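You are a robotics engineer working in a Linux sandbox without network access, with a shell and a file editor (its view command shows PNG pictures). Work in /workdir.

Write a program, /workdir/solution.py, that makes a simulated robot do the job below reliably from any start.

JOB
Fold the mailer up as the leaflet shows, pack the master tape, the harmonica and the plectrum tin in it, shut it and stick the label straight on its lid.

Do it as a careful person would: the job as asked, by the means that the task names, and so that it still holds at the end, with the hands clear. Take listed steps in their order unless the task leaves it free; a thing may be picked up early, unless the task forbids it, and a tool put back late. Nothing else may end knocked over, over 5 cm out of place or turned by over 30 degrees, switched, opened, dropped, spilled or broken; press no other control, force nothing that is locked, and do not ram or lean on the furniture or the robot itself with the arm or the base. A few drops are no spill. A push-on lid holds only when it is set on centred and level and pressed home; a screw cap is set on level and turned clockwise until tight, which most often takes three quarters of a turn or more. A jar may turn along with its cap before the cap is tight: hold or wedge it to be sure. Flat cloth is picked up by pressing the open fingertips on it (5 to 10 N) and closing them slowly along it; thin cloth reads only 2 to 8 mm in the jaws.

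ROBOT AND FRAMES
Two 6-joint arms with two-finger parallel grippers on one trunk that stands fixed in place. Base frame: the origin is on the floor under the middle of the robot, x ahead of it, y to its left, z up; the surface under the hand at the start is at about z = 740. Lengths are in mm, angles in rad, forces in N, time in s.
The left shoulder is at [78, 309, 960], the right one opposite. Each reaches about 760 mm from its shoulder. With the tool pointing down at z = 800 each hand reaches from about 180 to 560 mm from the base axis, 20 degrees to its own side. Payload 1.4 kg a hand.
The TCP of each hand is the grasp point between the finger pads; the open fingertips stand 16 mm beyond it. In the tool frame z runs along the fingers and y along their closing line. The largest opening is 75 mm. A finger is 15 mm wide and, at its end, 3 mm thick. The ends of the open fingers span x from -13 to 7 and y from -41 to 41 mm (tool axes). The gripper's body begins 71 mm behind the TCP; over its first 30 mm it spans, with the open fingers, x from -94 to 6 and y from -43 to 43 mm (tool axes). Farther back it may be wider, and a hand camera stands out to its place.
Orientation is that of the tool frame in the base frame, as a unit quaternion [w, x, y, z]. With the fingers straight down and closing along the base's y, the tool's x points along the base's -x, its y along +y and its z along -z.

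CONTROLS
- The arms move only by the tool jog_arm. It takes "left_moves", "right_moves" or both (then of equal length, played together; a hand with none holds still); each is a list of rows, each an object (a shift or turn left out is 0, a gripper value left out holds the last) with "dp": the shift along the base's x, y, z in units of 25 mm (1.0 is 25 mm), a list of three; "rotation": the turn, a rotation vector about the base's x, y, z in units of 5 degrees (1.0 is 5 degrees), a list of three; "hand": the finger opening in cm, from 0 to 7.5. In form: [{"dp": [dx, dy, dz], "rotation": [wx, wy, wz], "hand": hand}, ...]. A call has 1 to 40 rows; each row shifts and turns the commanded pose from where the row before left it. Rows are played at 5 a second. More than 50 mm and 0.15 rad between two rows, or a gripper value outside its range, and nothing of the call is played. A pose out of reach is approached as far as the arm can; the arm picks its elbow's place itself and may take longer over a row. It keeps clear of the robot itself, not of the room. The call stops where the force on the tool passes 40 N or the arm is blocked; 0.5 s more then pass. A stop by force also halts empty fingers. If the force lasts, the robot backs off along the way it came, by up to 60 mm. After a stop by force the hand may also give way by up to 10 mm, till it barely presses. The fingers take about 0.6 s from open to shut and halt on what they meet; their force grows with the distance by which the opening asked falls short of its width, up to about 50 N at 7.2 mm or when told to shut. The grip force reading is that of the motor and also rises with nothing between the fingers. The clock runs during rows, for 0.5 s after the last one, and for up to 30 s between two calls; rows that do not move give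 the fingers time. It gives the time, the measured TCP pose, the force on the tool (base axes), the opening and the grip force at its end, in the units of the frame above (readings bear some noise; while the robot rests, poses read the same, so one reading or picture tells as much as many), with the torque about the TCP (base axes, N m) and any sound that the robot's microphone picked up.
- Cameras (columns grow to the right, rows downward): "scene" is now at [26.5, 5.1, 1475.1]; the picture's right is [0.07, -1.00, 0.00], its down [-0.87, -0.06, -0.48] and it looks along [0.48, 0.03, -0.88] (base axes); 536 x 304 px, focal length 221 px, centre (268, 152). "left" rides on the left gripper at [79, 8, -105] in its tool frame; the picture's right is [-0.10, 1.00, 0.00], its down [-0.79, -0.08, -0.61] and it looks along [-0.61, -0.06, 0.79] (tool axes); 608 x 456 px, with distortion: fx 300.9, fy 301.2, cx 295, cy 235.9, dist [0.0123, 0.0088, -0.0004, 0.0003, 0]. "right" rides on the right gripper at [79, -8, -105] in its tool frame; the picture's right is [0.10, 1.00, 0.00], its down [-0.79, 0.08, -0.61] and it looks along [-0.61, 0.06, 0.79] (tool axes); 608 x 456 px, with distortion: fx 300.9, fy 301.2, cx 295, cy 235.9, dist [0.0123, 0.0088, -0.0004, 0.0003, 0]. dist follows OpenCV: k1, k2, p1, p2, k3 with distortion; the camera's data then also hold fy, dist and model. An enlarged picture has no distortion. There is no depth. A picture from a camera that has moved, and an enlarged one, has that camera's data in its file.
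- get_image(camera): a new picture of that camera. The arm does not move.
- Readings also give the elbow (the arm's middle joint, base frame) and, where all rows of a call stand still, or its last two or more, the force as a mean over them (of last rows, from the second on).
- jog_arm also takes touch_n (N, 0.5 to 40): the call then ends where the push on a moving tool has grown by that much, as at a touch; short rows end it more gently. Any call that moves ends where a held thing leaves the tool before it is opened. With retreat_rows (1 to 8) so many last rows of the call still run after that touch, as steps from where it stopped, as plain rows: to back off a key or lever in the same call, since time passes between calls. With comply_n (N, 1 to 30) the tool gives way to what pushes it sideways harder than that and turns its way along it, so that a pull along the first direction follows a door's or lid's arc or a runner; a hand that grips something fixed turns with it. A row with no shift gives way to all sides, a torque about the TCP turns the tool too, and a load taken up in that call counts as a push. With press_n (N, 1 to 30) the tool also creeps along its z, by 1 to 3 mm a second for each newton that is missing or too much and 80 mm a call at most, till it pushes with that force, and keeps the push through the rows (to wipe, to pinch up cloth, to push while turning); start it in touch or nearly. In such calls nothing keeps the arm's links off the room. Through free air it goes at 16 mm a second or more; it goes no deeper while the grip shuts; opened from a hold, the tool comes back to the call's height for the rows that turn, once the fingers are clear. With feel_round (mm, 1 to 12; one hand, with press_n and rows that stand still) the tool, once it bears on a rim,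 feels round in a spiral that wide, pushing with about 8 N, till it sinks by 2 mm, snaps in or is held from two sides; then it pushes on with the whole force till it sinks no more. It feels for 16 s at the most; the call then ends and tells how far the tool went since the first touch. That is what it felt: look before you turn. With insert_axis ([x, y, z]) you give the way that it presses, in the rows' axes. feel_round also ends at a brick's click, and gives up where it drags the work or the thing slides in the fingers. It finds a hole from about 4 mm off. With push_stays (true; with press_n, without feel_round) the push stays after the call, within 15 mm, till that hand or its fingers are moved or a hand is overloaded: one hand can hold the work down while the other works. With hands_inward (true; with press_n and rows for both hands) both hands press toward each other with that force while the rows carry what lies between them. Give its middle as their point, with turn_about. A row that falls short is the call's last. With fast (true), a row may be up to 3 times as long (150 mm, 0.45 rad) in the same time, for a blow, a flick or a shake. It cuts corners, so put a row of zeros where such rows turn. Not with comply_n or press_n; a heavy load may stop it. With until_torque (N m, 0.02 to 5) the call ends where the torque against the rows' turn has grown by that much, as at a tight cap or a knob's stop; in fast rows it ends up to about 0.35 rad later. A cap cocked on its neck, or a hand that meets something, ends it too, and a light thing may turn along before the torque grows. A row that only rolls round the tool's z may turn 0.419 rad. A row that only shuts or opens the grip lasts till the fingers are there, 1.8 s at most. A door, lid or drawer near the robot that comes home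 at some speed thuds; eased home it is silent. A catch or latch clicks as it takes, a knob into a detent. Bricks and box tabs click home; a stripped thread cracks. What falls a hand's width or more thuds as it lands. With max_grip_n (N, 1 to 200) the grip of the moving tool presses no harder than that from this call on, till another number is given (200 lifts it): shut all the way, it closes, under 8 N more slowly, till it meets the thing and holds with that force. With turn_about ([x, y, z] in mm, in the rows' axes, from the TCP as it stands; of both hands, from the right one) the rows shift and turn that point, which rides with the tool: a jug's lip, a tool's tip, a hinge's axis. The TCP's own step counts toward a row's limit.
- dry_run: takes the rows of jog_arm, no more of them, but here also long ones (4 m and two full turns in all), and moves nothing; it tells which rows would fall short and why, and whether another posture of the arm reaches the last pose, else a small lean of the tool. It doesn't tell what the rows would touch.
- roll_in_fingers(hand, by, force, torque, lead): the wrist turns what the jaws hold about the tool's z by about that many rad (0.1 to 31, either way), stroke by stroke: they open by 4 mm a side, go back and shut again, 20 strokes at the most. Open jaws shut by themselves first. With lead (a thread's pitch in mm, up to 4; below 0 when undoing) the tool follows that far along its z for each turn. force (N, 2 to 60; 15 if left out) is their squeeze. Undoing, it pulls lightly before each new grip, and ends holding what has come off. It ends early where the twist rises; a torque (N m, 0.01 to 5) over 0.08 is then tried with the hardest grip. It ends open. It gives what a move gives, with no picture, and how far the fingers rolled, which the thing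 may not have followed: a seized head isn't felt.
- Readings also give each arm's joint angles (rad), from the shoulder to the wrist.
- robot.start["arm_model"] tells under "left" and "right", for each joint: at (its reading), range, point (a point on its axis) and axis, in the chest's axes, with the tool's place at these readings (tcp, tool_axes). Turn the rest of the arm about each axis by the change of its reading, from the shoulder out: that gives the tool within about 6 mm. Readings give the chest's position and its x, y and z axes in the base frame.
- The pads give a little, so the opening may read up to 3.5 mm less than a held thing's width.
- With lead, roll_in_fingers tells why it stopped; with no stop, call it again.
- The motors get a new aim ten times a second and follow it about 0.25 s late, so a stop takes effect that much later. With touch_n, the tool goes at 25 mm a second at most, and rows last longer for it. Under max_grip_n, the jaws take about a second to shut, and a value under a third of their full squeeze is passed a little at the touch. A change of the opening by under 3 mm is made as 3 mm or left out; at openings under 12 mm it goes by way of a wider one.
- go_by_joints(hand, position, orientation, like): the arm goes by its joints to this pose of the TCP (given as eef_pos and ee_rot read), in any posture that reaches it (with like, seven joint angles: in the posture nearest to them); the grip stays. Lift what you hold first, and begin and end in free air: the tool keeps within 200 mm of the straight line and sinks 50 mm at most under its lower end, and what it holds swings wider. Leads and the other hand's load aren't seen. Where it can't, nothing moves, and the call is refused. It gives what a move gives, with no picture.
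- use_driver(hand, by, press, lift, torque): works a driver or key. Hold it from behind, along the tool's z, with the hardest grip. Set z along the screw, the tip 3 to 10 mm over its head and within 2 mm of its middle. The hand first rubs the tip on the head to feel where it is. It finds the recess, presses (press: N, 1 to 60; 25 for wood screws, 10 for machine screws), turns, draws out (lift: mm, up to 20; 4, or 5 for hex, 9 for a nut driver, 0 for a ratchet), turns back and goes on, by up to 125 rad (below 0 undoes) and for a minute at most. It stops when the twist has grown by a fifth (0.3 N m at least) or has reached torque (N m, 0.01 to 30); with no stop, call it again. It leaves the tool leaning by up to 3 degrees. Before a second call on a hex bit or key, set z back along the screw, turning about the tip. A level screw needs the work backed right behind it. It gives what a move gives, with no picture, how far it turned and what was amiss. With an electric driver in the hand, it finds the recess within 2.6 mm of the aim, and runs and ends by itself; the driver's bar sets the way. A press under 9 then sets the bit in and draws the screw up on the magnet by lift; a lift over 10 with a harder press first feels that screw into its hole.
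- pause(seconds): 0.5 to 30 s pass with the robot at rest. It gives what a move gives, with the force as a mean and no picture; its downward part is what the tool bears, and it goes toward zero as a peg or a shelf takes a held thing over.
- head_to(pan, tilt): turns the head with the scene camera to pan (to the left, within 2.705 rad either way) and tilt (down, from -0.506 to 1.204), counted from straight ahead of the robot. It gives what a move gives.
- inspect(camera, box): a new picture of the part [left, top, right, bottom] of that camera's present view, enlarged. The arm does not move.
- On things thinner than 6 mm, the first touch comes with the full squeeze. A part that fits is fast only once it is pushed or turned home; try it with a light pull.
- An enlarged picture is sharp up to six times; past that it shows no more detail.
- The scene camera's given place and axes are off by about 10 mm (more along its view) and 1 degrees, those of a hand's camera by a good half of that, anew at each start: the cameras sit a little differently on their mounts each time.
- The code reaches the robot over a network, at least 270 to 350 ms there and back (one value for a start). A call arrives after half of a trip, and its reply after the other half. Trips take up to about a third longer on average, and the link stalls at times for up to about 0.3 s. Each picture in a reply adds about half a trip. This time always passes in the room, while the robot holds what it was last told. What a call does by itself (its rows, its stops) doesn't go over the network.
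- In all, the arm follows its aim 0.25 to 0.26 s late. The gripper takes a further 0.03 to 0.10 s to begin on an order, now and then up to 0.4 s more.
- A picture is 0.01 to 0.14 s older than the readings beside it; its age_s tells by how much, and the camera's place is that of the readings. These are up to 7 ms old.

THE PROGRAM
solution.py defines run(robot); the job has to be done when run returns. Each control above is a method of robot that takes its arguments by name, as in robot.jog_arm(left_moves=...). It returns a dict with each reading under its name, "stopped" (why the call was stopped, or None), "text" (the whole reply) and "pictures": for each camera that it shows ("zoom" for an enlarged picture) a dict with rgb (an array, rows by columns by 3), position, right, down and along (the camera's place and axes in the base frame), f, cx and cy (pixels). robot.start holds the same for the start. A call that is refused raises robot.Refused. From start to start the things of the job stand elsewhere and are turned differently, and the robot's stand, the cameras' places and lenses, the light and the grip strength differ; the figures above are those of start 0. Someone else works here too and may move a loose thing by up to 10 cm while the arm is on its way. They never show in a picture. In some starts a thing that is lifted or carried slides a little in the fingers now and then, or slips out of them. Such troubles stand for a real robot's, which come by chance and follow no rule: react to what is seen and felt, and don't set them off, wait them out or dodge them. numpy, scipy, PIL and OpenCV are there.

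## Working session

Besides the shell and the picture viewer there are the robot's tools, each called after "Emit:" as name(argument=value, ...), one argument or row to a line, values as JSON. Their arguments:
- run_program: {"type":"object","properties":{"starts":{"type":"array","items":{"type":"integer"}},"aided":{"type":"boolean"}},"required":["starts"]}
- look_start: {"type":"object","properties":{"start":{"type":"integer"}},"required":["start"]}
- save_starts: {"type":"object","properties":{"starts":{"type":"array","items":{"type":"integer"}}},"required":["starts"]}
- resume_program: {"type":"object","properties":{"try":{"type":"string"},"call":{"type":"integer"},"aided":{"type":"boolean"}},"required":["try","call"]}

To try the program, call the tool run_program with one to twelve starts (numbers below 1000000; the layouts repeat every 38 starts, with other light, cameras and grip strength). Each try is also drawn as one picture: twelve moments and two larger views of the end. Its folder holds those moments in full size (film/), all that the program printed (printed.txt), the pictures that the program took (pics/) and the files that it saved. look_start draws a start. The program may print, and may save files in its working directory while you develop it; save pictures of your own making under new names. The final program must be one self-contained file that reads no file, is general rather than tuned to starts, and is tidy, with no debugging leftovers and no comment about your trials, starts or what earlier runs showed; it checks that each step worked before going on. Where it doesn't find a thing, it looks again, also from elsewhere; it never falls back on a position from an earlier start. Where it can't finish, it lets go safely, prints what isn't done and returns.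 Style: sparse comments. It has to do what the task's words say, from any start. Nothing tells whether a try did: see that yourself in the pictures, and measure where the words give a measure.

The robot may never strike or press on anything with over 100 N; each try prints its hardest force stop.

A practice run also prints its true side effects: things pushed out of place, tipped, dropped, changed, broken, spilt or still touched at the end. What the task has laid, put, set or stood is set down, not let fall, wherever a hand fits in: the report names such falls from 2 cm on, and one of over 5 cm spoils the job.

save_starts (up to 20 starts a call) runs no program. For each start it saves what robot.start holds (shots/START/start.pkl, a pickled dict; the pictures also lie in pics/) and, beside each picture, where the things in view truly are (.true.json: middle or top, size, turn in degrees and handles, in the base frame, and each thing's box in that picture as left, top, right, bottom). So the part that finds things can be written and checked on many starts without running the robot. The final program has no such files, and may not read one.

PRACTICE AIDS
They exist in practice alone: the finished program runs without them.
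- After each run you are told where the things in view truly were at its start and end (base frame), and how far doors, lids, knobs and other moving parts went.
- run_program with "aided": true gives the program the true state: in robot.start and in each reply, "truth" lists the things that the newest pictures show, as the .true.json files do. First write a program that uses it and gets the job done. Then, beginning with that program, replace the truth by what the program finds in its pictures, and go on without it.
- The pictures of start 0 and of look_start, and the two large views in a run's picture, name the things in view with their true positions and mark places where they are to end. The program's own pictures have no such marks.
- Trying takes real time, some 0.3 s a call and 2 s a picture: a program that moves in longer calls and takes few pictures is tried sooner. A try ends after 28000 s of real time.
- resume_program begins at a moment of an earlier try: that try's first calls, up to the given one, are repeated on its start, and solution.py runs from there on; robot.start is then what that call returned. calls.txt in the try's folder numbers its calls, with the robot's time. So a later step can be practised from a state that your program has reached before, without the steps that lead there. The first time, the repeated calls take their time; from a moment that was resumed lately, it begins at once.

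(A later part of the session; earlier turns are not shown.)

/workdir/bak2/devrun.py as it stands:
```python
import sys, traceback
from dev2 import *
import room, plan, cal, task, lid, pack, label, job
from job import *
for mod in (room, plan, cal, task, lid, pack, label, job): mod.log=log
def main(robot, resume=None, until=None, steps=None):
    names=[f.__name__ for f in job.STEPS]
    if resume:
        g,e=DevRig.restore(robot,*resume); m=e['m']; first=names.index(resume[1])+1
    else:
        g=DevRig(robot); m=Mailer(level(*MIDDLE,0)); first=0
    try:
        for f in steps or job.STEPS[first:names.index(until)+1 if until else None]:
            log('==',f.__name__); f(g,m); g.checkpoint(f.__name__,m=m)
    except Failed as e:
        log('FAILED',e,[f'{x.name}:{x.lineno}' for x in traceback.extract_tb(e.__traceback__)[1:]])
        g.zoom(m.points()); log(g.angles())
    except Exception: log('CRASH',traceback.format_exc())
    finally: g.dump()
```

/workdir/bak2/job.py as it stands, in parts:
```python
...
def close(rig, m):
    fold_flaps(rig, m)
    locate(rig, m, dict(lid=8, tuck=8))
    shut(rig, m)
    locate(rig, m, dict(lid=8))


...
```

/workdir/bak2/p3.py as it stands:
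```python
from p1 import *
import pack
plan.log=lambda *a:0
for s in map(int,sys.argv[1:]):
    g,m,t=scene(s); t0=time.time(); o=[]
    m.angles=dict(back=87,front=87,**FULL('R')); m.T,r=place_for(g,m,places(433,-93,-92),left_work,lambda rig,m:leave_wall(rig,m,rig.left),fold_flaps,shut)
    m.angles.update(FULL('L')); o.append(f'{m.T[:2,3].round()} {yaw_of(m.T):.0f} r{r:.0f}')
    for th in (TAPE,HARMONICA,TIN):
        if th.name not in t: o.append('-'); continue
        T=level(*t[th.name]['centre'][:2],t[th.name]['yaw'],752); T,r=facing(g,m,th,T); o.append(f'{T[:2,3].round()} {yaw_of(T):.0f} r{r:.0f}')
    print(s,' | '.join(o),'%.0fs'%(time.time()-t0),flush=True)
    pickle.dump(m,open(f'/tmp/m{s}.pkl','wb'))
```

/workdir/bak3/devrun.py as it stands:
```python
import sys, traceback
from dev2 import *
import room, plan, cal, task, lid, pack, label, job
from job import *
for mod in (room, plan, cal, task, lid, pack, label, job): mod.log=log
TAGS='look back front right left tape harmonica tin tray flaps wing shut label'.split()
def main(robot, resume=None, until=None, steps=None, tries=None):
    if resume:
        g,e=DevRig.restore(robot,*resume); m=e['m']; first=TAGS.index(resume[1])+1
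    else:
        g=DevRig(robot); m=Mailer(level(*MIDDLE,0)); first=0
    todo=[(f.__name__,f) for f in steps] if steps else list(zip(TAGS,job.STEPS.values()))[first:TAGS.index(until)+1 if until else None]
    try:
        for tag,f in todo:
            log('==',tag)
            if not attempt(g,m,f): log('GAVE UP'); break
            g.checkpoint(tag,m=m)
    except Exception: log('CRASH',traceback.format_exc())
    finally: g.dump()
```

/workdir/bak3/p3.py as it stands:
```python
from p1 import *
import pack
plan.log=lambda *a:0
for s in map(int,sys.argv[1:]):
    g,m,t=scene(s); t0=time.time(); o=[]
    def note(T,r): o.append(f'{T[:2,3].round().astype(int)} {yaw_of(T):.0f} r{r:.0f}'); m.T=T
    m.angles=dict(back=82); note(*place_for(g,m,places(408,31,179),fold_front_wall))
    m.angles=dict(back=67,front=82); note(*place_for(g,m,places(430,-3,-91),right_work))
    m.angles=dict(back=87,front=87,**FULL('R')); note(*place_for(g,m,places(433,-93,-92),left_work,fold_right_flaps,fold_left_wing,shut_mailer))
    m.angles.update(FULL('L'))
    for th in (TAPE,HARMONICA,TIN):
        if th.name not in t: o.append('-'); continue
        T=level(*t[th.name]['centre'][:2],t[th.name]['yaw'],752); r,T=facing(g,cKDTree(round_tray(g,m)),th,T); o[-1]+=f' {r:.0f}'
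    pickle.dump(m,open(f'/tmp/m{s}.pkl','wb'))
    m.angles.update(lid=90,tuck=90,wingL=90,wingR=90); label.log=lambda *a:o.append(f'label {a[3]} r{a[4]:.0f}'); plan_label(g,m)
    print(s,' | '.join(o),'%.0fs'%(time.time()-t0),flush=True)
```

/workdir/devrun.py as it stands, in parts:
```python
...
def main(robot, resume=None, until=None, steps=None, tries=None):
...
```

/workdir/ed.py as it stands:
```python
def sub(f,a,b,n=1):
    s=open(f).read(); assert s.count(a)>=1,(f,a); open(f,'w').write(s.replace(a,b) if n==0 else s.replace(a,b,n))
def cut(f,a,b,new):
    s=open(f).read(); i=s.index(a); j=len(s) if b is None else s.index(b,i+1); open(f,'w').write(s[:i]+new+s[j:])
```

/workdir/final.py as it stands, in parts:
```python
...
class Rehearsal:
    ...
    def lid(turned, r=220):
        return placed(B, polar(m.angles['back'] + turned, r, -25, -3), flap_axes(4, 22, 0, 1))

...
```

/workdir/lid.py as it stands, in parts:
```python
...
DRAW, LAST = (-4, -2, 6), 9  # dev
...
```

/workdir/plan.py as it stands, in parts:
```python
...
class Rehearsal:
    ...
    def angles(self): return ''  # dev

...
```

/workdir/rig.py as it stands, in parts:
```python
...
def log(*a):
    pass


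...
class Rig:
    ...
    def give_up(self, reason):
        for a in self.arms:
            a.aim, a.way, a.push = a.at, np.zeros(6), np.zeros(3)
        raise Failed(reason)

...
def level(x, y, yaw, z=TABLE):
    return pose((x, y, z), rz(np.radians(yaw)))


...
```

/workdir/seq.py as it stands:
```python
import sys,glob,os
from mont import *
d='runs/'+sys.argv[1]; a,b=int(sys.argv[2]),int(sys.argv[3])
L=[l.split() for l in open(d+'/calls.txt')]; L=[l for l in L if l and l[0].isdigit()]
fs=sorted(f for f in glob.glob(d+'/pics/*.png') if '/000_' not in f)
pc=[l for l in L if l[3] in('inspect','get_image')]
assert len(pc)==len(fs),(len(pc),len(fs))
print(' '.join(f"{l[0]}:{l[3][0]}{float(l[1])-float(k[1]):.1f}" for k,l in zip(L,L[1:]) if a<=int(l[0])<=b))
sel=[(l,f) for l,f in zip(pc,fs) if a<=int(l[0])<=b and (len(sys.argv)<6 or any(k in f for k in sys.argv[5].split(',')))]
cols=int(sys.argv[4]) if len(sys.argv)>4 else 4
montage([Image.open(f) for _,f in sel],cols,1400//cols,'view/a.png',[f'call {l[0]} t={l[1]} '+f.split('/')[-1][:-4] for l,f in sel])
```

```bash
cd /workdir; cat > inject.py <<'E'
import os, sys
from devrun import *
def slot():
    for i in range(100):
        try: os.close(os.open(f'/workdir/slots/{i}', os.O_CREAT | os.O_EXCL)); return i
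        except FileExistsError: pass
def real(rig): return not isinstance(rig, Rehearsal)
done=set()
def once(key):
    new = key not in done; done.add(key); return new
def wing_fault(hand, bias=0, draw=None, last=None, skip_check=False):
    f=job.fold_wing
    def g(rig,m,a,loose):
        if not real(rig) or a.hand!=hand: return f(rig,m,a,loose)
        keep=lid.DRAW,lid.LAST,m.T
        if once('wing'): lid.DRAW,lid.LAST=draw or lid.DRAW,last or lid.LAST
        m.T=m.T@level(bias,0,0,0)
        try: f(rig,m,a,loose)
        finally: lid.DRAW,lid.LAST,m.T=keep
    job.fold_wing=g
    if skip_check:
        c=job.check_wing
        job.check_wing=lambda rig,m,a: None if a.hand==hand and once('check') else c(rig,m,a)
def abort(method, caller, nth, after=True):
    f=getattr(DevRig,method); count=[0]
    def g(self,*a,**k):
        hit=False
        if sys._getframe(1).f_code.co_name==caller: count[0]+=1; hit=count[0]==nth
        if hit and not after: self.give_up('injected')
        r=f(self,*a,**k)
        if hit: self.give_up('injected')
        return r
    setattr(DevRig,method,g)
def go_with(robot, faults):
    k=slot(); name,setup=faults[k%len(faults)]; log('FAULT',k,name); setup(); main(robot)
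E
cat > solution.py <<'E'
import sys; sys.path.insert(0,'/workdir')
from inject import *
F=[('old -10',lambda:wing_fault('left',-10,(1e-9,0,0)))]*2+[('new -10',lambda:wing_fault('left',-10))]*2+[('new +8',lambda:wing_fault('left',8))]
F+=[('short unchecked',lambda:wing_fault('left',last=7,skip_check=True))]*2+[('abort after lead',lambda:abort('lead','shut_lid',1)),('abort at 81',lambda:abort('move','shut_lid',2)),
 ('abort label grip',lambda:abort('grip','take_label',1)),('abort laying',lambda:abort('move','lay_label',3)),('short right',lambda:wing_fault('right',last=7))]
def run(robot): go_with(robot,F)
E
rm -rf slots; mkdir slots; cat p3.py; timeout 500 python3 p3.py 8 2>&1 | tail -20
```

```text
from p1 import *
import pack
plan.log=lambda *a:0
def aside(g,m,o):
    pl,room=plan_tray(g,m,tray_shifts(g,range(-90,61,30),range(-130,-69,20),(0,-130))); o.append(f'ASIDE{(pl[1]-g.tray)[:2,3].round()} r{room:.0f}')
    g.tray_home=g.tray; note_tray(g,pl[1])
for s in map(int,sys.argv[1:]):
    g,m,t=scene(s); t0=time.time(); o=[]
    def stage(opts,*steps):
        T,r=place_for(g,m,opts,*steps); tray=cKDTree(g.things['tray']); ps=min(tray.query(Mailer(P,m.angles).cloud())[0].min() for P in slide_path(g,m,T))
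        if min(r,ps+4)<=14 and g.tray_home is None:
            o.append(f'(r{r:.0f} p{ps:.0f})'); aside(g,m,o); T,r=place_for(g,m,opts,*steps)
        tree=cKDTree(obstacles(g)); ps=min(tree.query(Mailer(P,m.angles).cloud())[0].min() for P in slide_path(g,m,T))
        o.append(f'{T[0,3]:.0f},{T[1,3]:.0f},{yaw_of(T):.0f} r{r:.0f}'+(f' p{ps:.0f}' if ps<15 else '')); m.T=T
    stage(places(408,71,179),fold_back_wall)
    m.angles=dict(back=82); stage(places(408,31,179),fold_front_wall)
    m.angles=dict(back=67,front=82); stage(places(430,-3,-91),right_work)
    m.angles=dict(back=87,front=87,**FULL('R')); stage(places(420,-75,-92),left_work)
    m.angles.update(FULL('L'))
    things=np.vstack([obstacles(g),tray_solid(g.tray if g.tray_home is None else g.tray_home)])
    m.T,r=place_for(g,m,places(433,-93,-92),fold_right_flaps,fold_left_wing,shut_mailer,things=things); T=m.T; o.append(f'{T[0,3]:.0f},{T[1,3]:.0f},{yaw_of(T):.0f} r{r:.0f}')
    m.angles.update(lid=90,tuck=90,wingL=90,wingR=90); label.log=lambda *a:o.append(f'label r{a[4]:.0f}') if a[0]=='label plan' else 0; plan_label(g,m)
    print(s,' | '.join(o),'%.0fs'%(time.time()-t0),flush=True)
Traceback (most recent call last):
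  File "/workdir/p3.py", line 21, in <module>
    m.T,r=place_for(g,m,places(433,-93,-92),fold_right_flaps,fold_left_wing,shut_mailer,things=things); T=m.T; o.append(f'{T[0,3]:.0f},{T[1,3]:.0f},{yaw_of(T):.0f} r{r:.0f}')
                                                             ^^^^^^^^^^^^^^
NameError: name 'fold_left_wing' is not defined
```

```bash
cd /workdir; sed -i 's/fold_left_wing/fold_loose_wing/' p*.py z*.py; timeout 500 python3 p3.py 8 12 2>&1 | tail -20; python3 -c "
import sys; sys.path.insert(0,'/workdir')
import solution; print(len(solution.F))"; rm -f log.txt
```

```text
Traceback (most recent call last):
  File "/workdir/p3.py", line 21, in <module>
    m.T,r=place_for(g,m,places(433,-93,-92),fold_right_flaps,fold_loose_wing,shut_mailer,things=things); T=m.T; o.append(f'{T[0,3]:.0f},{T[1,3]:.0f},{yaw_of(T):.0f} r{r:.0f}')
          ~~~~~~~~~^^^^^^^^^^^^^^^^^^^^^^^^^^^^^^^^^^^^^^^^^^^^^^^^^^^^^^^^^^^^^^^^^^^^^^^^^^^^^^^^^^^^
  File "/workdir/plan.py", line 129, in place_for
    (T,), room = choose(rig, m, work, [(cost, (T,)) for cost, T in options], things)
                 ~~~~~~^^^^^^^^^^^^^^^^^^^^^^^^^^^^^^^^^^^^^^^^^^^^^^^^^^^^^^^^^^^^^
  File "/workdir/plan.py", line 109, in choose
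    work(trial, trial.m, *arguments)
    ~~~~^^^^^^^^^^^^^^^^^^^^^^^^^^^^
  File "/workdir/plan.py", line 128, in work
    step(rig, m)
    ~~~~^^^^^^^^
  File "/workdir/job.py", line 228, in shut_mailer
    shut_lid(rig, m)
    ~~~~~~~~^^^^^^^^
  File "/workdir/lid.py", line 92, in shut_lid
    L, start = rig.left, m.angles['lid']
                         ~~~~~~~~^^^^^^^
KeyError: 'lid'
12
```

```bash
cd /workdir; python3 - <<'E'
from ed import *
sub('lid.py',"rig.left, m.angles['lid']\n","rig.left, m.angles.get('lid', 0)\n")
E
timeout 500 python3 p3.py 8 12 2>&1 | tail -20; rm -f log.txt; ls slots
```

```text
8 (r19 p7) | ASIDE[   0. -130.] r10 | 408,51,179 r25 | 408,-9,179 r25 | 430,-3,-91 r25 | 420,-115,-92 r25 | 418,-53,-97 r25 | label r10 15s
12 423,111,-176 r25 | 423,31,179 r25 | 415,37,-91 r25 | 420,-75,-92 r25 | 418,-53,-97 r25 | label r10 11s
```

Emit:
run_program(
  starts=[126,127,128,129,130,131,132,133,134,135,136,137],
  aided=true,
)

```text
start 126: the program ran to its end; ended at 1248 s after 497 calls; force stops 0; side effects: none; picture: runs/087_start126/film.png
truly, at the start (base frame, mm): mailer middle [462.0, 104.0, 741.0], turned -113.0 degrees; mailer inside top [465.0, 102.0, 743.0], turned -113.0 degrees; harmonica middle [625.0, -304.0, 753.0], turned 95.0 degrees; plectrum tin middle [539.0, -318.0, 752.0], turned 105.0 degrees; label middle [593.0, 405.0, 815.0], turned -56.0 degrees; mailer right front ear middle [338.0, 42.0, 741.0], turned to -0.0 degrees (shut 90.0, open 0.0); mailer front wall middle [377.0, 139.0, 741.0], turned to 0.0 degrees (shut 90.0, open 0.0); mailer right outer wall middle [416.0, -6.0, 741.0], turned to -0.0 degrees (shut 90.0, open 0.0); mailer right wall top middle [401.0, -42.0,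 741.0], turned to 0.0 degrees (shut 90.0, open 0.0); mailer left front ear middle [418.0, 236.0, 741.0], turned to -0.0 degrees (shut 90.0, open 0.0); mailer right inner wall middle [386.0, -77.0, 741.0], turned to 0.0 degrees (shut 90.0, open 0.0); mailer left outer wall middle [507.0, 214.0, 741.0], turned to -0.0 degrees (shut 90.0, open 0.0); mailer right back ear middle [505.0, -28.0, 741.0], turned to 0.0 degrees (shut 90.0, open 0.0); mailer back wall middle [547.0, 69.0, 741.0], turned to -0.0 degrees (shut 90.0, open 0.0); mailer left wall top middle [522.0, 250.0, 741.0], turned to 0.0 degrees (shut 90.0, open 0.0); mailer left back ear middle [586.0, 166.0, 741.0], turned to 0.0 degrees (shut 90.0, open 0.0)
truly, at the end (base frame, mm): mailer middle [397.0, -48.0, 741.0], turned -93.0 degrees; label middle [398.0, -70.0, 812.0], turned -94.0 degrees; mailer right wall top middle [393.0, -128.0, 813.0], turned to 82.0 degrees (shut 90.0, open 0.0); mailer right front ear middle [361.0, -126.0, 776.0], turned to 89.9 degrees (shut 90.0, open 0.0); mailer right outer wall middle [392.0, -131.0, 777.0], turned to 89.7 degrees (shut 90.0, open 0.0); mailer right inner wall middle [393.0, -124.0, 778.0], turned to 97.3 degrees (shut 90.0, open 0.0); mailer right lid wing middle [395.0, -115.0, 784.0], turned to 100.7 degrees (shut 90.0, open 0.0); mailer lid middle [398.0, -48.0, 810.0], turned to 91.5 degrees (shut 90.0, open 0.0); mailer front wall middle [341.0, -44.0, 777.0], turned to 89.4 degrees (shut 90.0, open 0.0); mailer tuck flap middle [344.0, -45.0, 776.0], turned to 88.1 degrees (shut 90.0, open 0.0); mailer left wall top middle [402.0, 32.0, 813.0], turned to 83.0 degrees (shut 90.0, open 0.0); mailer left front ear middle [371.0, 34.0, 776.0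], turned to 89.5 degrees (shut 90.0, open 0.0); mailer left outer wall middle [402.0, 35.0, 777.0], turned to 89.7 degrees (shut 90.0, open 0.0); mailer left inner wall middle [402.0, 28.0, 778.0], turned to 96.4 degrees (shut 90.0, open 0.0); mailer left lid wing middle [403.0, 20.0, 784.0], turned to 98.2 degrees (shut 90.0, open 0.0); mailer back wall middle [453.0, -51.0, 777.0], turned to 90.9 degrees (shut 90.0, open 0.0)
truly, parts that move: mailer right front ear turns from 90 (shut) to 0 (open) degrees: -0 at the start, -10.9 to 162.3 on the way, 89.9 at the end; mailer front wall turns from 90 (shut) to 0 (open) degrees: 0 at the start, 0 to 140.4 on the way, 89.4 at the end; mailer right outer wall turns from 90 (shut) to 0 (open) degrees: -0 at the start, -0.8 to 90.4 on the way, 89.7 at the end; mailer right wall top turns from 90 (shut) to 0 (open) degrees: 0 at the start, 0 to 82.2 on the way, 82 at the end; mailer left front ear turns from 90 (shut) to 0 (open) degrees: -0 at the start, -10.9 to 164.9 on the way, 89.5 at the end; mailer right inner wall turns from 90 (shut) to 0 (open) degrees: 0 at the start, 0 to 106.4 on the way, 97.3 at the end; mailer left outer wall turns from 90 (shut) to 0 (open) degrees: -0 at the start, -0 to 89.8 on the way, 89.7 at the end; mailer right back ear turns from 90 (shut) to 0 (open) degrees: 0 at the start, -13.9 to 161.6 on the way, 89.8 at the end
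Trouble: injected

start 127: the simulator could not run this start; take another

start 128: the program ran to its end; ended at 1249 s after 506 calls; force stops 0; side effects: none; picture: runs/087_start128/film.png
truly, at the start (base frame, mm): mailer middle [368.0, 138.0, 741.0], turned -98.0 degrees; master tape middle [443.0, -218.0, 752.0], turned 114.0 degrees; mailer inside top [372.0, 137.0, 743.0], turned -98.0 degrees; harmonica middle [353.0, -252.0, 753.0], turned 107.0 degrees; plectrum tin middle [272.0, -283.0, 752.0], turned 117.0 degrees; label middle [389.0, 487.0, 815.0], turned -117.0 degrees; mailer front wall middle [277.0, 150.0, 741.0], turned to 0.0 degrees (shut 90.0, open 0.0); mailer right inner wall middle [342.0, -57.0, 741.0], turned to 0.0 degrees (shut 90.0, open 0.0); mailer right wall top middle [347.0, -19.0, 741.0], turned to 0.0 degrees (shut 90.0, open 0.0); mailer right front ear middle [264.0, 46.0, 741.0], turned to -0.0 degrees (shut 90.0, open 0.0); mailer left front ear middle [293.0, 254.0, 741.0], turned to -0.0 degrees (shut 90.0, open 0.0); mailer right outer wall middle [352.0, 20.0, 741.0], turned to -0.0 degrees (shut 90.0, open 0.0); mailer left outer wall middle [384.0, 256.0, 741.0], turned to -0.0 degrees (shut 90.0, open 0.0); mailer back wall middle [459.0, 125.0, 741.0], turned to -0.0 degrees (shut 90.0, open 0.0); mailer right back ear middle [444.0, 21.0, 741.0], turned to 0.0 degrees (shut 90.0, open 0.0); purple post tray middle [361.0, -249.0, 746.0], turned 111.0 degrees
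truly, at the end (base frame, mm): mailer middle [422.0, -18.0, 741.0], turned -93.0 degrees; label middle [425.0, -38.0, 812.0], turned -93.0 degrees; purple post tray middle [365.0, -248.0, 746.0], turned 111.0 degrees; mailer right wall top middle [417.0, -98.0, 813.0], turned to 79.6 degrees (shut 90.0, open 0.0); mailer right front ear middle [386.0, -96.0, 776.0], turned to 89.5 degrees (shut 90.0, open 0.0); mailer right outer wall middle [417.0, -101.0, 777.0], turned to 89.7 degrees (shut 90.0, open 0.0); mailer right inner wall middle [418.0, -94.0, 779.0], turned to 99.8 degrees (shut 90.0, open 0.0); mailer right lid wing middle [420.0, -85.0, 784.0], turned to 100.7 degrees (shut 90.0, open 0.0); mailer left wall top middle [426.0, 62.0, 813.0], turned to 82.4 degrees (shut 90.0, open 0.0); mailer left front ear middle [395.0, 64.0, 776.0], turned to 89.5 degrees (shut 90.0, open 0.0); label feeder middle [423.0, 470.0, 777.0], turned -117.0 degrees; mailer left outer wall middle [427.0, 66.0, 777.0], turned to 89.7 degrees (shut 90.0, open 0.0); mailer left inner wall middle [426.0, 59.0, 778.0], turned to 97.0 degrees (shut 90.0, open 0.0); mailer left lid wing middle [428.0, 49.0, 784.0], turned to 101.0 degrees (shut 90.0, open 0.0); mailer front wall middle [365.0, -15.0, 777.0], turned to 89.4 degrees (shut 90.0, open 0.0); mailer tuck flap middle [368.0, -15.0, 776.0], turned to 88.2 degrees (shut 90.0, open 0.0)
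truly, parts that move: mailer front wall turns from 90 (shut) to 0 (open) degrees: 0 at the start, 0 to 140.3 on the way, 89.4 at the end; mailer right inner wall turns from 90 (shut) to 0 (open) degrees: 0 at the start, 0 to 117.6 on the way, 99.8 at the end; mailer right wall top turns from 90 (shut) to 0 (open) degrees: 0 at the start, 0 to 80.9 on the way, 79.6 at the end; mailer right front ear turns from 90 (shut) to 0 (open) degrees: -0 at the start, -10.7 to 155 on the way, 89.5 at the end; mailer left front ear turns from 90 (shut) to 0 (open) degrees: -0 at the start, -10.7 to 170 on the way, 89.5 at the end; mailer right outer wall turns from 90 (shut) to 0 (open) degrees: -0 at the start, -0 to 90.4 on the way, 89.7 at the end; mailer left outer wall turns from 90 (shut) to 0 (open) degrees: -0 at the start, -0.1 to 90 on the way, 89.7 at the end; mailer back wall turns from 90 (shut) to 0 (open) degrees: -0 at the start, -0 to 141.1 on the way, 90.9 at the end

start 129: the program ran to its end; ended at 1600 s after 661 calls; force stops 1, the hardest at 40 N; side effects: none; picture: runs/087_start129/film.png
truly, at the start (base frame, mm): mailer middle [398.0, 4.0, 741.0], turned -56.0 degrees; master tape middle [578.0, -448.0, 752.0], turned 90.0 degrees; mailer inside top [402.0, 6.0, 743.0], turned -56.0 degrees; harmonica middle [482.0, -443.0, 753.0], turned 83.0 degrees; plectrum tin middle [395.0, -439.0, 752.0], turned 93.0 degrees; label middle [469.0, 290.0, 815.0], turned -68.0 degrees; label feeder middle [504.0, 305.0, 777.0], turned -68.0 degrees; mailer left inner wall middle [290.0, 168.0, 741.0], turned to 0.0 degrees (shut 90.0, open 0.0); mailer left wall top middle [311.0, 136.0, 741.0], turned to 0.0 degrees (shut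 90.0, open 0.0); mailer left back ear middle [416.0, 142.0, 741.0], turned to 0.0 degrees (shut 90.0, open 0.0); mailer left lid wing middle [496.0, 187.0, 741.0], turned to 0.0 degrees (shut 90.0, open 0.0); mailer left outer wall middle [332.0, 103.0, 741.0], turned to -0.0 degrees (shut 90.0, open 0.0); purple post tray middle [490.0, -444.0, 746.0], turned 87.0 degrees; mailer left front ear middle [265.0, 42.0, 741.0], turned to -0.0 degrees (shut 90.0, open 0.0); mailer back wall middle [475.0, 55.0, 741.0], turned to -0.0 degrees (shut 90.0, open 0.0); mailer lid middle [550.0, 105.0, 741.0], turned to -0.0 degrees (shut 90.0, open 0.0)
truly, at the end (base frame, mm): mailer middle [436.0, 116.0, 741.0], turned -73.0 degrees; harmonica middle [462.0, 139.0, 768.0], turned -73.0 degrees; plectrum tin middle [426.0, 101.0, 767.0], turned -166.0 degrees; label middle [469.0, 290.0, 815.0], turned -68.0 degrees; mailer left lid wing middle [413.0, 181.0, 825.0], turned to 96.6 degrees (shut 90.0, open 0.0); mailer left wall top middle [413.0, 193.0, 813.0], turned to 84.6 degrees (shut 90.0, open 0.0); mailer tuck flap middle [376.0, 98.0, 873.0], turned to 50.4 degrees (shut 90.0, open 0.0); mailer left front ear middle [384.0, 184.0, 775.0], turned to 89.6 degrees (shut 90.0, open 0.0); mailer left outer wall middle [412.0, 196.0, 777.0], turned to 89.6 degrees (shut 90.0, open 0.0); mailer left inner wall middle [414.0, 189.0, 778.0], turned to 94.8 degrees (shut 90.0, open 0.0); mailer lid middle [448.0, 119.0, 846.0], turned to 51.2 degrees (shut 90.0, open 0.0); mailer front wall middle [383.0, 100.0, 777.0], turned to 91.0 degrees (shut 90.0, open 0.0); label feeder middle [504.0, 305.0, 777.0], turned -68.0 degrees; mailer right lid wing middle [451.0, 53.0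, 826.0], turned to 107.7 degrees (shut 90.0, open 0.0); mailer back wall middle [490.0, 132.0, 777.0], turned to 91.0 degrees (shut 90.0, open 0.0); mailer right inner wall middle [453.0, 59.0, 789.0], turned to 83.6 degrees (shut 90.0, open 0.0)
truly, parts that move: mailer left inner wall turns from 90 (shut) to 0 (open) degrees: 0 at the start, 0 to 109 on the way, 94.8 at the end; mailer left wall top turns from 90 (shut) to 0 (open) degrees: 0 at the start, 0 to 94.3 on the way, 84.6 at the end; mailer left back ear turns from 90 (shut) to 0 (open) degrees: 0 at the start, -10.9 to 159.6 on the way, 89.5 at the end; mailer left lid wing turns from 90 (shut) to 0 (open) degrees: 0 at the start, -0.3 to 165.9 on the way, 96.6 at the end; mailer left outer wall turns from 90 (shut) to 0 (open) degrees: -0 at the start, -0.1 to 89.9 on the way, 89.6 at the end; mailer left front ear turns from 90 (shut) to 0 (open) degrees: -0 at the start, -5.8 to 165.3 on the way, 89.6 at the end; mailer back wall turns from 90 (shut) to 0 (open) degrees: -0 at the start, -0 to 140.4 on the way, 91 at the end; mailer lid turns from 90 (shut) to 0 (open) degrees: -0 at the start, -7.2 to 86.5 on the way, 51.2 at the end
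Trouble: injected
Trouble: the lid did not stay shut
Trouble: the right hand missed the front wall
Trouble: the lid did not stay shut
Trouble: the right wing did not stay folded
Trouble: stopped in row 24 (left hand): the force on the tool passed its limit at 40 N (the readings are from after the stop); the commanded pose is now the measured one
Trouble: the right hand missed the front wall

start 130: the program ran to its end; ended at 1241 s after 501 calls; force stops 0; side effects: none; picture: runs/087_start130/film.png
truly, at the start (base frame, mm): mailer middle [429.0, -59.0, 741.0], turned -92.0 degrees; master tape middle [370.0, -368.0, 752.0], turned -85.0 degrees; mailer inside top [433.0, -60.0, 743.0], turned -92.0 degrees; harmonica middle [465.0, -364.0, 753.0], turned -92.0 degrees; plectrum tin middle [552.0, -361.0, 752.0], turned -82.0 degrees; label middle [485.0, 303.0, 815.0], turned -102.0 degrees; mailer left front ear middle [342.0, 49.0, 741.0], turned to -0.0 degrees (shut 90.0, open 0.0); mailer front wall middle [337.0, -56.0, 741.0], turned to 0.0 degrees (shut 90.0, open 0.0); mailer left outer wall middle [433.0, 60.0, 741.0], turned to -0.0 degrees (shut 90.0, open 0.0); mailer left wall top middle [434.0, 98.0, 741.0], turned to 0.0 degrees (shut 90.0, open 0.0); mailer right front ear middle [334.0, -161.0, 741.0], turned to -0.0 degrees (shut 90.0, open 0.0); mailer left inner wall middle [436.0, 137.0, 741.0], turned to 0.0 degrees (shut 90.0, open 0.0); mailer left back ear middle [523.0, 42.0, 741.0], turned to 0.0 degrees (shut 90.0, open 0.0); mailer right outer wall middle [425.0, -178.0, 741.0], turned to -0.0 degrees (shut 90.0, open 0.0); mailer back wall middle [521.0, -63.0, 741.0], turned to -0.0 degrees (shut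 90.0, open 0.0); mailer right wall top middle [423.0, -217.0, 741.0], turned to 0.0 degrees (shut 90.0, open 0.0)
truly, at the end (base frame, mm): mailer middle [406.0, -85.0, 741.0], turned -92.0 degrees; label middle [410.0, -104.0, 812.0], turned -92.0 degrees; mailer right wall top middle [403.0, -165.0, 813.0], turned to 78.0 degrees (shut 90.0, open 0.0); mailer right front ear middle [371.0, -163.0, 776.0], turned to 89.9 degrees (shut 90.0, open 0.0); mailer right outer wall middle [403.0, -168.0, 777.0], turned to 89.7 degrees (shut 90.0, open 0.0); mailer right inner wall middle [403.0, -161.0, 779.0], turned to 101.3 degrees (shut 90.0, open 0.0); mailer right lid wing middle [405.0, -152.0, 784.0], turned to 100.6 degrees (shut 90.0, open 0.0); mailer front wall middle [349.0, -83.0, 777.0], turned to 89.3 degrees (shut 90.0, open 0.0); mailer lid middle [406.0, -85.0, 810.0], turned to 91.4 degrees (shut 90.0, open 0.0); mailer tuck flap middle [352.0, -83.0, 776.0], turned to 88.3 degrees (shut 90.0, open 0.0); purple post tray middle [457.0, -365.0, 746.0], turned -88.0 degrees; label feeder middle [522.0, 295.0, 777.0], turned -102.0 degrees; mailer back wall middle [461.0, -87.0, 777.0], turned to 91.0 degrees (shut 90.0, open 0.0); mailer left wall top middle [408.0, -5.0, 813.0], turned to 83.5 degrees (shut 90.0, open 0.0); mailer left lid wing middle [410.0, -16.0, 784.0], turned to 96.5 degrees (shut 90.0, open 0.0); mailer left front ear middle [377.0, -4.0, 776.0], turned to 89.5 degrees (shut 90.0, open 0.0)
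truly, parts that move: mailer left front ear turns from 90 (shut) to 0 (open) degrees: -0 at the start, -15.2 to 167 on the way, 89.5 at the end; mailer front wall turns from 90 (shut) to 0 (open) degrees: 0 at the start, 0 to 142.3 on the way, 89.3 at the end; mailer left outer wall turns from 90 (shut) to 0 (open) degrees: -0 at the start, -0 to 90 on the way, 89.6 at the end; mailer left wall top turns from 90 (shut) to 0 (open) degrees: 0 at the start, 0 to 97.6 on the way, 83.5 at the end; mailer right front ear turns from 90 (shut) to 0 (open) degrees: -0 at the start, -15.2 to 167.7 on the way, 89.9 at the end; mailer left inner wall turns from 90 (shut) to 0 (open) degrees: 0 at the start, 0 to 108.9 on the way, 95.9 at the end; mailer left back ear turns from 90 (shut) to 0 (open) degrees: 0 at the start, -12.1 to 159.9 on the way, 89.5 at the end; mailer right outer wall turns from 90 (shut) to 0 (open) degrees: -0 at the start, -0 to 90.4 on the way, 89.7 at the end
Trouble: the right wing did not stay folded

start 131: the program ran to its end; ended at 1316 s after 536 calls; force stops 0; side effects: none; picture: runs/087_start131/film.png
truly, at the start (base frame, mm): mailer middle [429.0, 98.0, 741.0], turned -106.0 degrees; master tape middle [383.0, -261.0, 752.0], turned -98.0 degrees; mailer inside top [432.0, 97.0, 743.0], turned -106.0 degrees; harmonica middle [477.0, -280.0, 753.0], turned -105.0 degrees; plectrum tin middle [562.0, -297.0, 752.0], turned -95.0 degrees; label middle [484.0, 392.0, 815.0], turned -95.0 degrees; label feeder middle [522.0, 388.0, 777.0], turned -95.0 degrees; mailer left front ear middle [370.0, 224.0, 741.0], turned to -0.0 degrees (shut 90.0, open 0.0); mailer left inner wall middle [483.0, 286.0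, 741.0], turned to 0.0 degrees (shut 90.0, open 0.0); purple post tray middle [469.0, -278.0, 746.0], turned -101.0 degrees; mailer left wall top middle [472.0, 250.0, 741.0], turned to 0.0 degrees (shut 90.0, open 0.0); mailer left outer wall middle [461.0, 212.0, 741.0], turned to -0.0 degrees (shut 90.0, open 0.0); mailer front wall middle [340.0, 123.0, 741.0], turned to 0.0 degrees (shut 90.0, open 0.0)
truly, at the end (base frame, mm): mailer middle [397.0, -60.0, 741.0], turned -92.0 degrees; label middle [398.0, -83.0, 812.0], turned -92.0 degrees; mailer right wall top middle [394.0, -141.0, 813.0], turned to 80.8 degrees (shut 90.0, open 0.0); mailer right front ear middle [362.0, -139.0, 776.0], turned to 90.0 degrees (shut 90.0, open 0.0); mailer right outer wall middle [394.0, -144.0, 777.0], turned to 89.7 degrees (shut 90.0, open 0.0); mailer right inner wall middle [394.0, -137.0, 779.0], turned to 98.6 degrees (shut 90.0, open 0.0); mailer right lid wing middle [396.0, -128.0, 784.0], turned to 98.6 degrees (shut 90.0, open 0.0); purple post tray middle [464.0, -286.0, 746.0], turned -103.0 degrees; mailer lid middle [397.0, -60.0, 810.0], turned to 91.5 degrees (shut 90.0, open 0.0); mailer front wall middle [340.0, -58.0, 777.0], turned to 89.4 degrees (shut 90.0, open 0.0); mailer tuck flap middle [343.0, -58.0, 776.0], turned to 88.2 degrees (shut 90.0, open 0.0); mailer left wall top middle [400.0, 20.0, 813.0], turned to 81.5 degrees (shut 90.0, open 0.0); mailer left front ear middle [368.0, 21.0, 776.0], turned to 89.5 degrees (shut 90.0, open 0.0); mailer back wall middle [453.0, -62.0, 777.0], turned to 90.9 degrees (shut 90.0, open 0.0); label feeder middle [522.0, 388.0, 777.0], turned -95.0 degrees; mailer left outer wall middle [400.0, 23.0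, 777.0], turned to 89.7 degrees (shut 90.0, open 0.0)
truly, parts that move: mailer left front ear turns from 90 (shut) to 0 (open) degrees: -0 at the start, -7.1 to 167 on the way, 89.5 at the end; mailer left inner wall turns from 90 (shut) to 0 (open) degrees: 0 at the start, 0 to 109.9 on the way, 97.9 at the end; mailer left wall top turns from 90 (shut) to 0 (open) degrees: 0 at the start, 0 to 90.8 on the way, 81.5 at the end; mailer left outer wall turns from 90 (shut) to 0 (open) degrees: -0 at the start, -0 to 90 on the way, 89.7 at the end; mailer front wall turns from 90 (shut) to 0 (open) degrees: 0 at the start, 0 to 138.5 on the way, 89.4 at the end; mailer right inner wall turns from 90 (shut) to 0 (open) degrees: 0 at the start, 0 to 111.9 on the way, 98.6 at the end; mailer right front ear turns from 90 (shut) to 0 (open) degrees: -0 at the start, -7.1 to 170.7 on the way, 90 at the end; mailer right outer wall turns from 90 (shut) to 0 (open) degrees: -0 at the start, -0 to 90.4 on the way, 89.7 at the end
Trouble: injected

start 132: the program ran to its end; ended at 1158 s after 476 calls; force stops 0; side effects: none; picture: runs/087_start132/film.png
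truly, at the start (base frame, mm): mailer middle [389.0, 96.0, 741.0], turned -156.0 degrees; master tape middle [343.0, -280.0, 752.0], turned -100.0 degrees; mailer inside top [390.0, 92.0, 743.0], turned -156.0 degrees; harmonica middle [437.0, -302.0, 753.0], turned -107.0 degrees; plectrum tin middle [521.0, -322.0, 752.0], turned -97.0 degrees; label middle [436.0, 317.0, 815.0], turned -77.0 degrees; mailer right lid wing middle [371.0, -110.0, 741.0], turned to 0.0 degrees (shut 90.0, open 0.0); mailer right front ear middle [256.0, 137.0, 741.0], turned to -0.0 degrees (shut 90.0, open 0.0); mailer right back ear middle [329.0, -29.0, 741.0], turned to 0.0 degrees (shut 90.0, open 0.0); mailer front wall middle [352.0, 180.0, 741.0], turned to 0.0 degrees (shut 90.0, open 0.0); mailer right outer wall middle [280.0, 48.0, 741.0], turned to -0.0 degrees (shut 90.0, open 0.0); mailer right wall top middle [244.0, 33.0, 741.0], turned to 0.0 degrees (shut 90.0, open 0.0); mailer lid middle [462.0, -71.0, 741.0], turned to -0.0 degrees (shut 90.0, open 0.0); mailer right inner wall middle [209.0, 17.0, 741.0], turned to 0.0 degrees (shut 90.0, open 0.0); mailer back wall middle [426.0, 11.0, 741.0], turned to -0.0 degrees (shut 90.0, open 0.0); mailer tuck flap middle [496.0, -151.0, 741.0], turned to -0.0 degrees (shut 90.0, open 0.0)
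truly, at the end (base frame, mm): mailer middle [423.0, -49.0, 741.0], turned -93.0 degrees; label middle [423.0, -73.0, 812.0], turned -92.0 degrees; mailer right wall top middle [419.0, -129.0, 813.0], turned to 76.3 degrees (shut 90.0, open 0.0); mailer right front ear middle [388.0, -128.0, 776.0], turned to 89.6 degrees (shut 90.0, open 0.0); purple post tray middle [424.0, -308.0, 746.0], turned -105.0 degrees; label feeder middle [473.0, 325.0, 777.0], turned -77.0 degrees; mailer right outer wall middle [419.0, -133.0, 777.0], turned to 89.8 degrees (shut 90.0, open 0.0); mailer right inner wall middle [420.0, -126.0, 779.0], turned to 103.0 degrees (shut 90.0, open 0.0); mailer right lid wing middle [422.0, -116.0, 784.0], turned to 100.9 degrees (shut 90.0, open 0.0); mailer left wall top middle [427.0, 31.0, 813.0], turned to 82.7 degrees (shut 90.0, open 0.0); mailer front wall middle [366.0, -47.0, 777.0], turned to 89.4 degrees (shut 90.0, open 0.0); mailer lid middle [423.0, -49.0, 810.0], turned to 91.4 degrees (shut 90.0, open 0.0); mailer tuck flap middle [369.0, -47.0, 776.0], turned to 88.2 degrees (shut 90.0, open 0.0); mailer left front ear middle [395.0, 32.0, 776.0], turned to 89.5 degrees (shut 90.0, open 0.0); mailer left outer wall middle [427.0, 34.0, 777.0], turned to 89.7 degrees (shut 90.0, open 0.0); mailer left inner wall middle [427.0, 27.0, 778.0], turned to 96.7 degrees (shut 90.0, open 0.0)
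truly, parts that move: mailer right lid wing turns from 90 (shut) to 0 (open) degrees: 0 at the start, 0 to 172 on the way, 100.9 at the end; mailer right front ear turns from 90 (shut) to 0 (open) degrees: -0 at the start, -9.6 to 164.8 on the way, 89.6 at the end; mailer right back ear turns from 90 (shut) to 0 (open) degrees: 0 at the start, -12.8 to 153.9 on the way, 89.5 at the end; mailer front wall turns from 90 (shut) to 0 (open) degrees: 0 at the start, 0 to 139.8 on the way, 89.4 at the end; mailer right outer wall turns from 90 (shut) to 0 (open) degrees: -0 at the start, -0 to 90.3 on the way, 89.8 at the end; mailer right wall top turns from 90 (shut) to 0 (open) degrees: 0 at the start, 0 to 79.6 on the way, 76.3 at the end; mailer lid turns from 90 (shut) to 0 (open) degrees: -0 at the start, -9.5 to 91.4 on the way, 91.4 at the end; mailer right inner wall turns from 90 (shut) to 0 (open) degrees: 0 at the start, 0 to 115.4 on the way, 103 at the end

start 133: the program ran to its end; ended at 1482 s after 592 calls; force stops 0; side effects: none; picture: runs/087_start133/film.png
truly, at the start (base frame, mm): mailer middle [370.0, 55.0, 741.0], turned -37.0 degrees; master tape middle [313.0, -231.0, 752.0], turned -114.0 degrees; mailer inside top [373.0, 58.0, 743.0], turned -37.0 degrees; harmonica middle [398.0, -275.0, 753.0], turned -121.0 degrees; plectrum tin middle [476.0, -314.0, 752.0], turned -111.0 degrees; label middle [380.0, 438.0, 815.0], turned -88.0 degrees; mailer left outer wall middle [275.0, 126.0, 741.0], turned to -0.0 degrees (shut 90.0, open 0.0); mailer left front ear middle [232.0, 45.0, 741.0], turned to -0.0 degrees (shut 90.0, open 0.0); purple post tray middle [391.0, -271.0, 746.0], turned -117.0 degrees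; mailer front wall middle [316.0, -19.0, 741.0], turned to 0.0 degrees (shut 90.0, open 0.0); mailer left wall top middle [244.0, 149.0, 741.0], turned to 0.0 degrees (shut 90.0, open 0.0); mailer right front ear middle [401.0, -81.0, 741.0], turned to -0.0 degrees (shut 90.0, open 0.0); mailer left back ear middle [340.0, 190.0, 741.0], turned to 0.0 degrees (shut 90.0, open 0.0); mailer back wall middle [425.0, 129.0, 741.0], turned to -0.0 degrees (shut 90.0, open 0.0); mailer left inner wall middle [213.0, 172.0, 741.0], turned to 0.0 degrees (shut 90.0, open 0.0); mailer right outer wall middle [466.0, -16.0, 741.0], turned to -0.0 degrees (shut 90.0, open 0.0)
truly, at the end (base frame, mm): mailer middle [394.0, -22.0, 741.0], turned -99.0 degrees; label middle [392.0, -41.0, 812.0], turned -99.0 degrees; purple post tray middle [372.0, -268.0, 746.0], turned -117.0 degrees; mailer right wall top middle [382.0, -101.0, 813.0], turned to 80.2 degrees (shut 90.0, open 0.0); mailer right front ear middle [350.0, -96.0, 776.0], turned to 89.9 degrees (shut 90.0, open 0.0); mailer right outer wall middle [381.0, -104.0, 777.0], turned to 89.7 degrees (shut 90.0, open 0.0); mailer right inner wall middle [382.0, -97.0, 779.0], turned to 99.1 degrees (shut 90.0, open 0.0); mailer right lid wing middle [385.0, -89.0, 784.0], turned to 98.7 degrees (shut 90.0, open 0.0); label feeder middle [418.0, 440.0, 777.0], turned -88.0 degrees; mailer left wall top middle [407.0, 57.0, 812.0], turned to 93.5 degrees (shut 90.0, open 0.0); mailer lid middle [395.0, -22.0, 810.0], turned to 91.5 degrees (shut 90.0, open 0.0); mailer front wall middle [338.0, -13.0, 777.0], turned to 89.4 degrees (shut 90.0, open 0.0); mailer tuck flap middle [341.0, -13.0, 776.0], turned to 88.2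 degrees (shut 90.0, open 0.0); mailer left outer wall middle [407.0, 61.0, 777.0], turned to 89.6 degrees (shut 90.0, open 0.0); mailer left inner wall middle [406.0, 54.0, 777.0], turned to 85.9 degrees (shut 90.0, open 0.0); mailer left lid wing middle [407.0, 44.0, 784.0], turned to 101.3 degrees (shut 90.0, open 0.0)
truly, parts that move: mailer left outer wall turns from 90 (shut) to 0 (open) degrees: -0 at the start, -0 to 90 on the way, 89.6 at the end; mailer left front ear turns from 90 (shut) to 0 (open) degrees: -0 at the start, -1 to 171 on the way, 89.5 at the end; mailer front wall turns from 90 (shut) to 0 (open) degrees: 0 at the start, 0 to 134.9 on the way, 89.4 at the end; mailer left wall top turns from 90 (shut) to 0 (open) degrees: 0 at the start, 0 to 96.7 on the way, 93.5 at the end; mailer right front ear turns from 90 (shut) to 0 (open) degrees: -0 at the start, -1 to 168.8 on the way, 89.9 at the end; mailer left back ear turns from 90 (shut) to 0 (open) degrees: 0 at the start, -13.3 to 158.3 on the way, 89.5 at the end; mailer back wall turns from 90 (shut) to 0 (open) degrees: -0 at the start, -0 to 141.5 on the way, 90.9 at the end; mailer left inner wall turns from 90 (shut) to 0 (open) degrees: 0 at the start, 0 to 106.5 on the way, 85.9 at the end
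Trouble: the left hand was held off its way
Trouble: the hand that held the mailer has slipped

start 134: the simulator could not run this start; take another

start 135: the program ran to its end; ended at 1413 s after 571 calls; force stops 0; side effects: none; picture: runs/087_start135/film.png
truly, at the start (base frame, mm): mailer middle [402.0, -11.0, 741.0], turned -102.0 degrees; master tape middle [550.0, -368.0, 752.0], turned 83.0 degrees; mailer inside top [406.0, -12.0, 743.0], turned -102.0 degrees; harmonica middle [455.0, -352.0, 753.0], turned 76.0 degrees; plectrum tin middle [369.0, -336.0, 752.0], turned 86.0 degrees; label middle [439.0, 334.0, 815.0], turned -97.0 degrees; label feeder middle [476.0, 329.0, 777.0], turned -97.0 degrees; mailer left inner wall middle [443.0, 181.0, 741.0], turned to 0.0 degrees (shut 90.0, open 0.0); purple post tray middle [463.0, -353.0, 746.0], turned 80.0 degrees; mailer left wall top middle [435.0, 144.0, 741.0], turned to 0.0 degrees (shut 90.0, open 0.0); mailer left front ear middle [335.0, 111.0, 741.0], turned to -0.0 degrees (shut 90.0, open 0.0); mailer left outer wall middle [427.0, 106.0, 741.0], turned to -0.0 degrees (shut 90.0, open 0.0); mailer right inner wall middle [362.0, -203.0, 741.0], turned to 0.0 degrees (shut 90.0, open 0.0); mailer front wall middle [313.0, 8.0, 741.0], turned to 0.0 degrees (shut 90.0, open 0.0); mailer left back ear middle [513.0, 74.0, 741.0], turned to 0.0 degrees (shut 90.0, open 0.0)
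truly, at the end (base frame, mm): mailer middle [411.0, -69.0, 741.0], turned -94.0 degrees; label middle [416.0, -91.0, 812.0], turned -94.0 degrees; mailer right wall top middle [406.0, -149.0, 813.0], turned to 77.8 degrees (shut 90.0, open 0.0); mailer right front ear middle [374.0, -147.0, 776.0], turned to 89.8 degrees (shut 90.0, open 0.0); mailer right outer wall middle [406.0, -153.0, 777.0], turned to 89.7 degrees (shut 90.0, open 0.0); mailer right inner wall middle [406.0, -146.0, 779.0], turned to 101.5 degrees (shut 90.0, open 0.0); mailer right lid wing middle [409.0, -137.0, 784.0], turned to 100.5 degrees (shut 90.0, open 0.0); label feeder middle [476.0, 329.0, 777.0], turned -97.0 degrees; mailer lid middle [412.0, -69.0, 810.0], turned to 91.4 degrees (shut 90.0, open 0.0); mailer front wall middle [355.0, -66.0, 777.0], turned to 89.4 degrees (shut 90.0, open 0.0); mailer tuck flap middle [358.0, -66.0, 776.0], turned to 88.2 degrees (shut 90.0, open 0.0); purple post tray middle [454.0, -360.0, 746.0], turned 78.0 degrees; mailer back wall middle [467.0, -73.0, 777.0], turned to 91.0 degrees (shut 90.0, open 0.0); mailer left wall top middle [417.0, 11.0, 812.0], turned to 93.3 degrees (shut 90.0, open 0.0); mailer left front ear middle [385.0, 13.0, 776.0], turned to 89.5 degrees (shut 90.0, open 0.0); mailer left lid wing middle [418.0, -2.0, 784.0], turned to 100.3 degrees (shut 90.0, open 0.0)
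truly, parts that move: mailer left inner wall turns from 90 (shut) to 0 (open) degrees: 0 at the start, 0 to 110.1 on the way, 86 at the end; mailer left wall top turns from 90 (shut) to 0 (open) degrees: 0 at the start, 0 to 94.8 on the way, 93.3 at the end; mailer left front ear turns from 90 (shut) to 0 (open) degrees: -0 at the start, -13.1 to 164.6 on the way, 89.5 at the end; mailer left outer wall turns from 90 (shut) to 0 (open) degrees: -0 at the start, -0 to 90 on the way, 89.6 at the end; mailer right inner wall turns from 90 (shut) to 0 (open) degrees: 0 at the start, 0 to 111.2 on the way, 101.5 at the end; mailer front wall turns from 90 (shut) to 0 (open) degrees: 0 at the start, 0 to 141.4 on the way, 89.4 at the end; mailer left back ear turns from 90 (shut) to 0 (open) degrees: 0 at the start, -11 to 169.6 on the way, 89.5 at the end; mailer right wall top turns from 90 (shut) to 0 (open) degrees: 0 at the start, -0.1 to 79.9 on the way, 77.8 at the end
Trouble: stopped in row 6 (right hand): the held thing left the tool; the commanded pose is now the measured one
Trouble: the left hand was held off its way

start 136: the program ran to its end; ended at 1250 s after 512 calls; force stops 0; side effects: none; picture: runs/087_start136/film.png
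truly, at the start (base frame, mm): mailer middle [528.0, -9.0, 741.0], turned 66.0 degrees; master tape middle [716.0, -337.0, 752.0], turned 120.0 degrees; mailer inside top [525.0, -7.0, 743.0], turned 66.0 degrees; harmonica middle [630.0, -381.0, 753.0], turned 113.0 degrees; plectrum tin middle [552.0, -420.0, 752.0], turned 123.0 degrees; label middle [579.0, 369.0, 815.0], turned -83.0 degrees; mailer tuck flap middle [282.0, 99.0, 741.0], turned to -0.0 degrees (shut 90.0, open 0.0); mailer lid middle [361.0, 64.0, 741.0], turned to -0.0 degrees (shut 90.0, open 0.0); mailer left lid wing middle [322.0, -26.0, 741.0], turned to 0.0 degrees (shut 90.0, open 0.0); mailer right lid wing middle [401.0, 154.0, 741.0], turned to 0.0 degrees (shut 90.0, open 0.0); mailer back wall middle [444.0, 28.0, 741.0], turned to -0.0 degrees (shut 90.0, open 0.0); mailer left back ear middle [403.0, -69.0, 741.0], turned to 0.0 degrees (shut 90.0, open 0.0); mailer right back ear middle [488.0, 124.0, 741.0], turned to -0.0 degrees (shut 90.0, open 0.0); mailer left outer wall middle [481.0, -118.0, 741.0], turned to -0.0 degrees (shut 90.0, open 0.0); mailer left wall top middle [465.0, -154.0, 741.0], turned to 0.0 degrees (shut 90.0, open 0.0); mailer left inner wall middle [450.0, -189.0, 741.0], turned to 0.0 degrees (shut 90.0, open 0.0)
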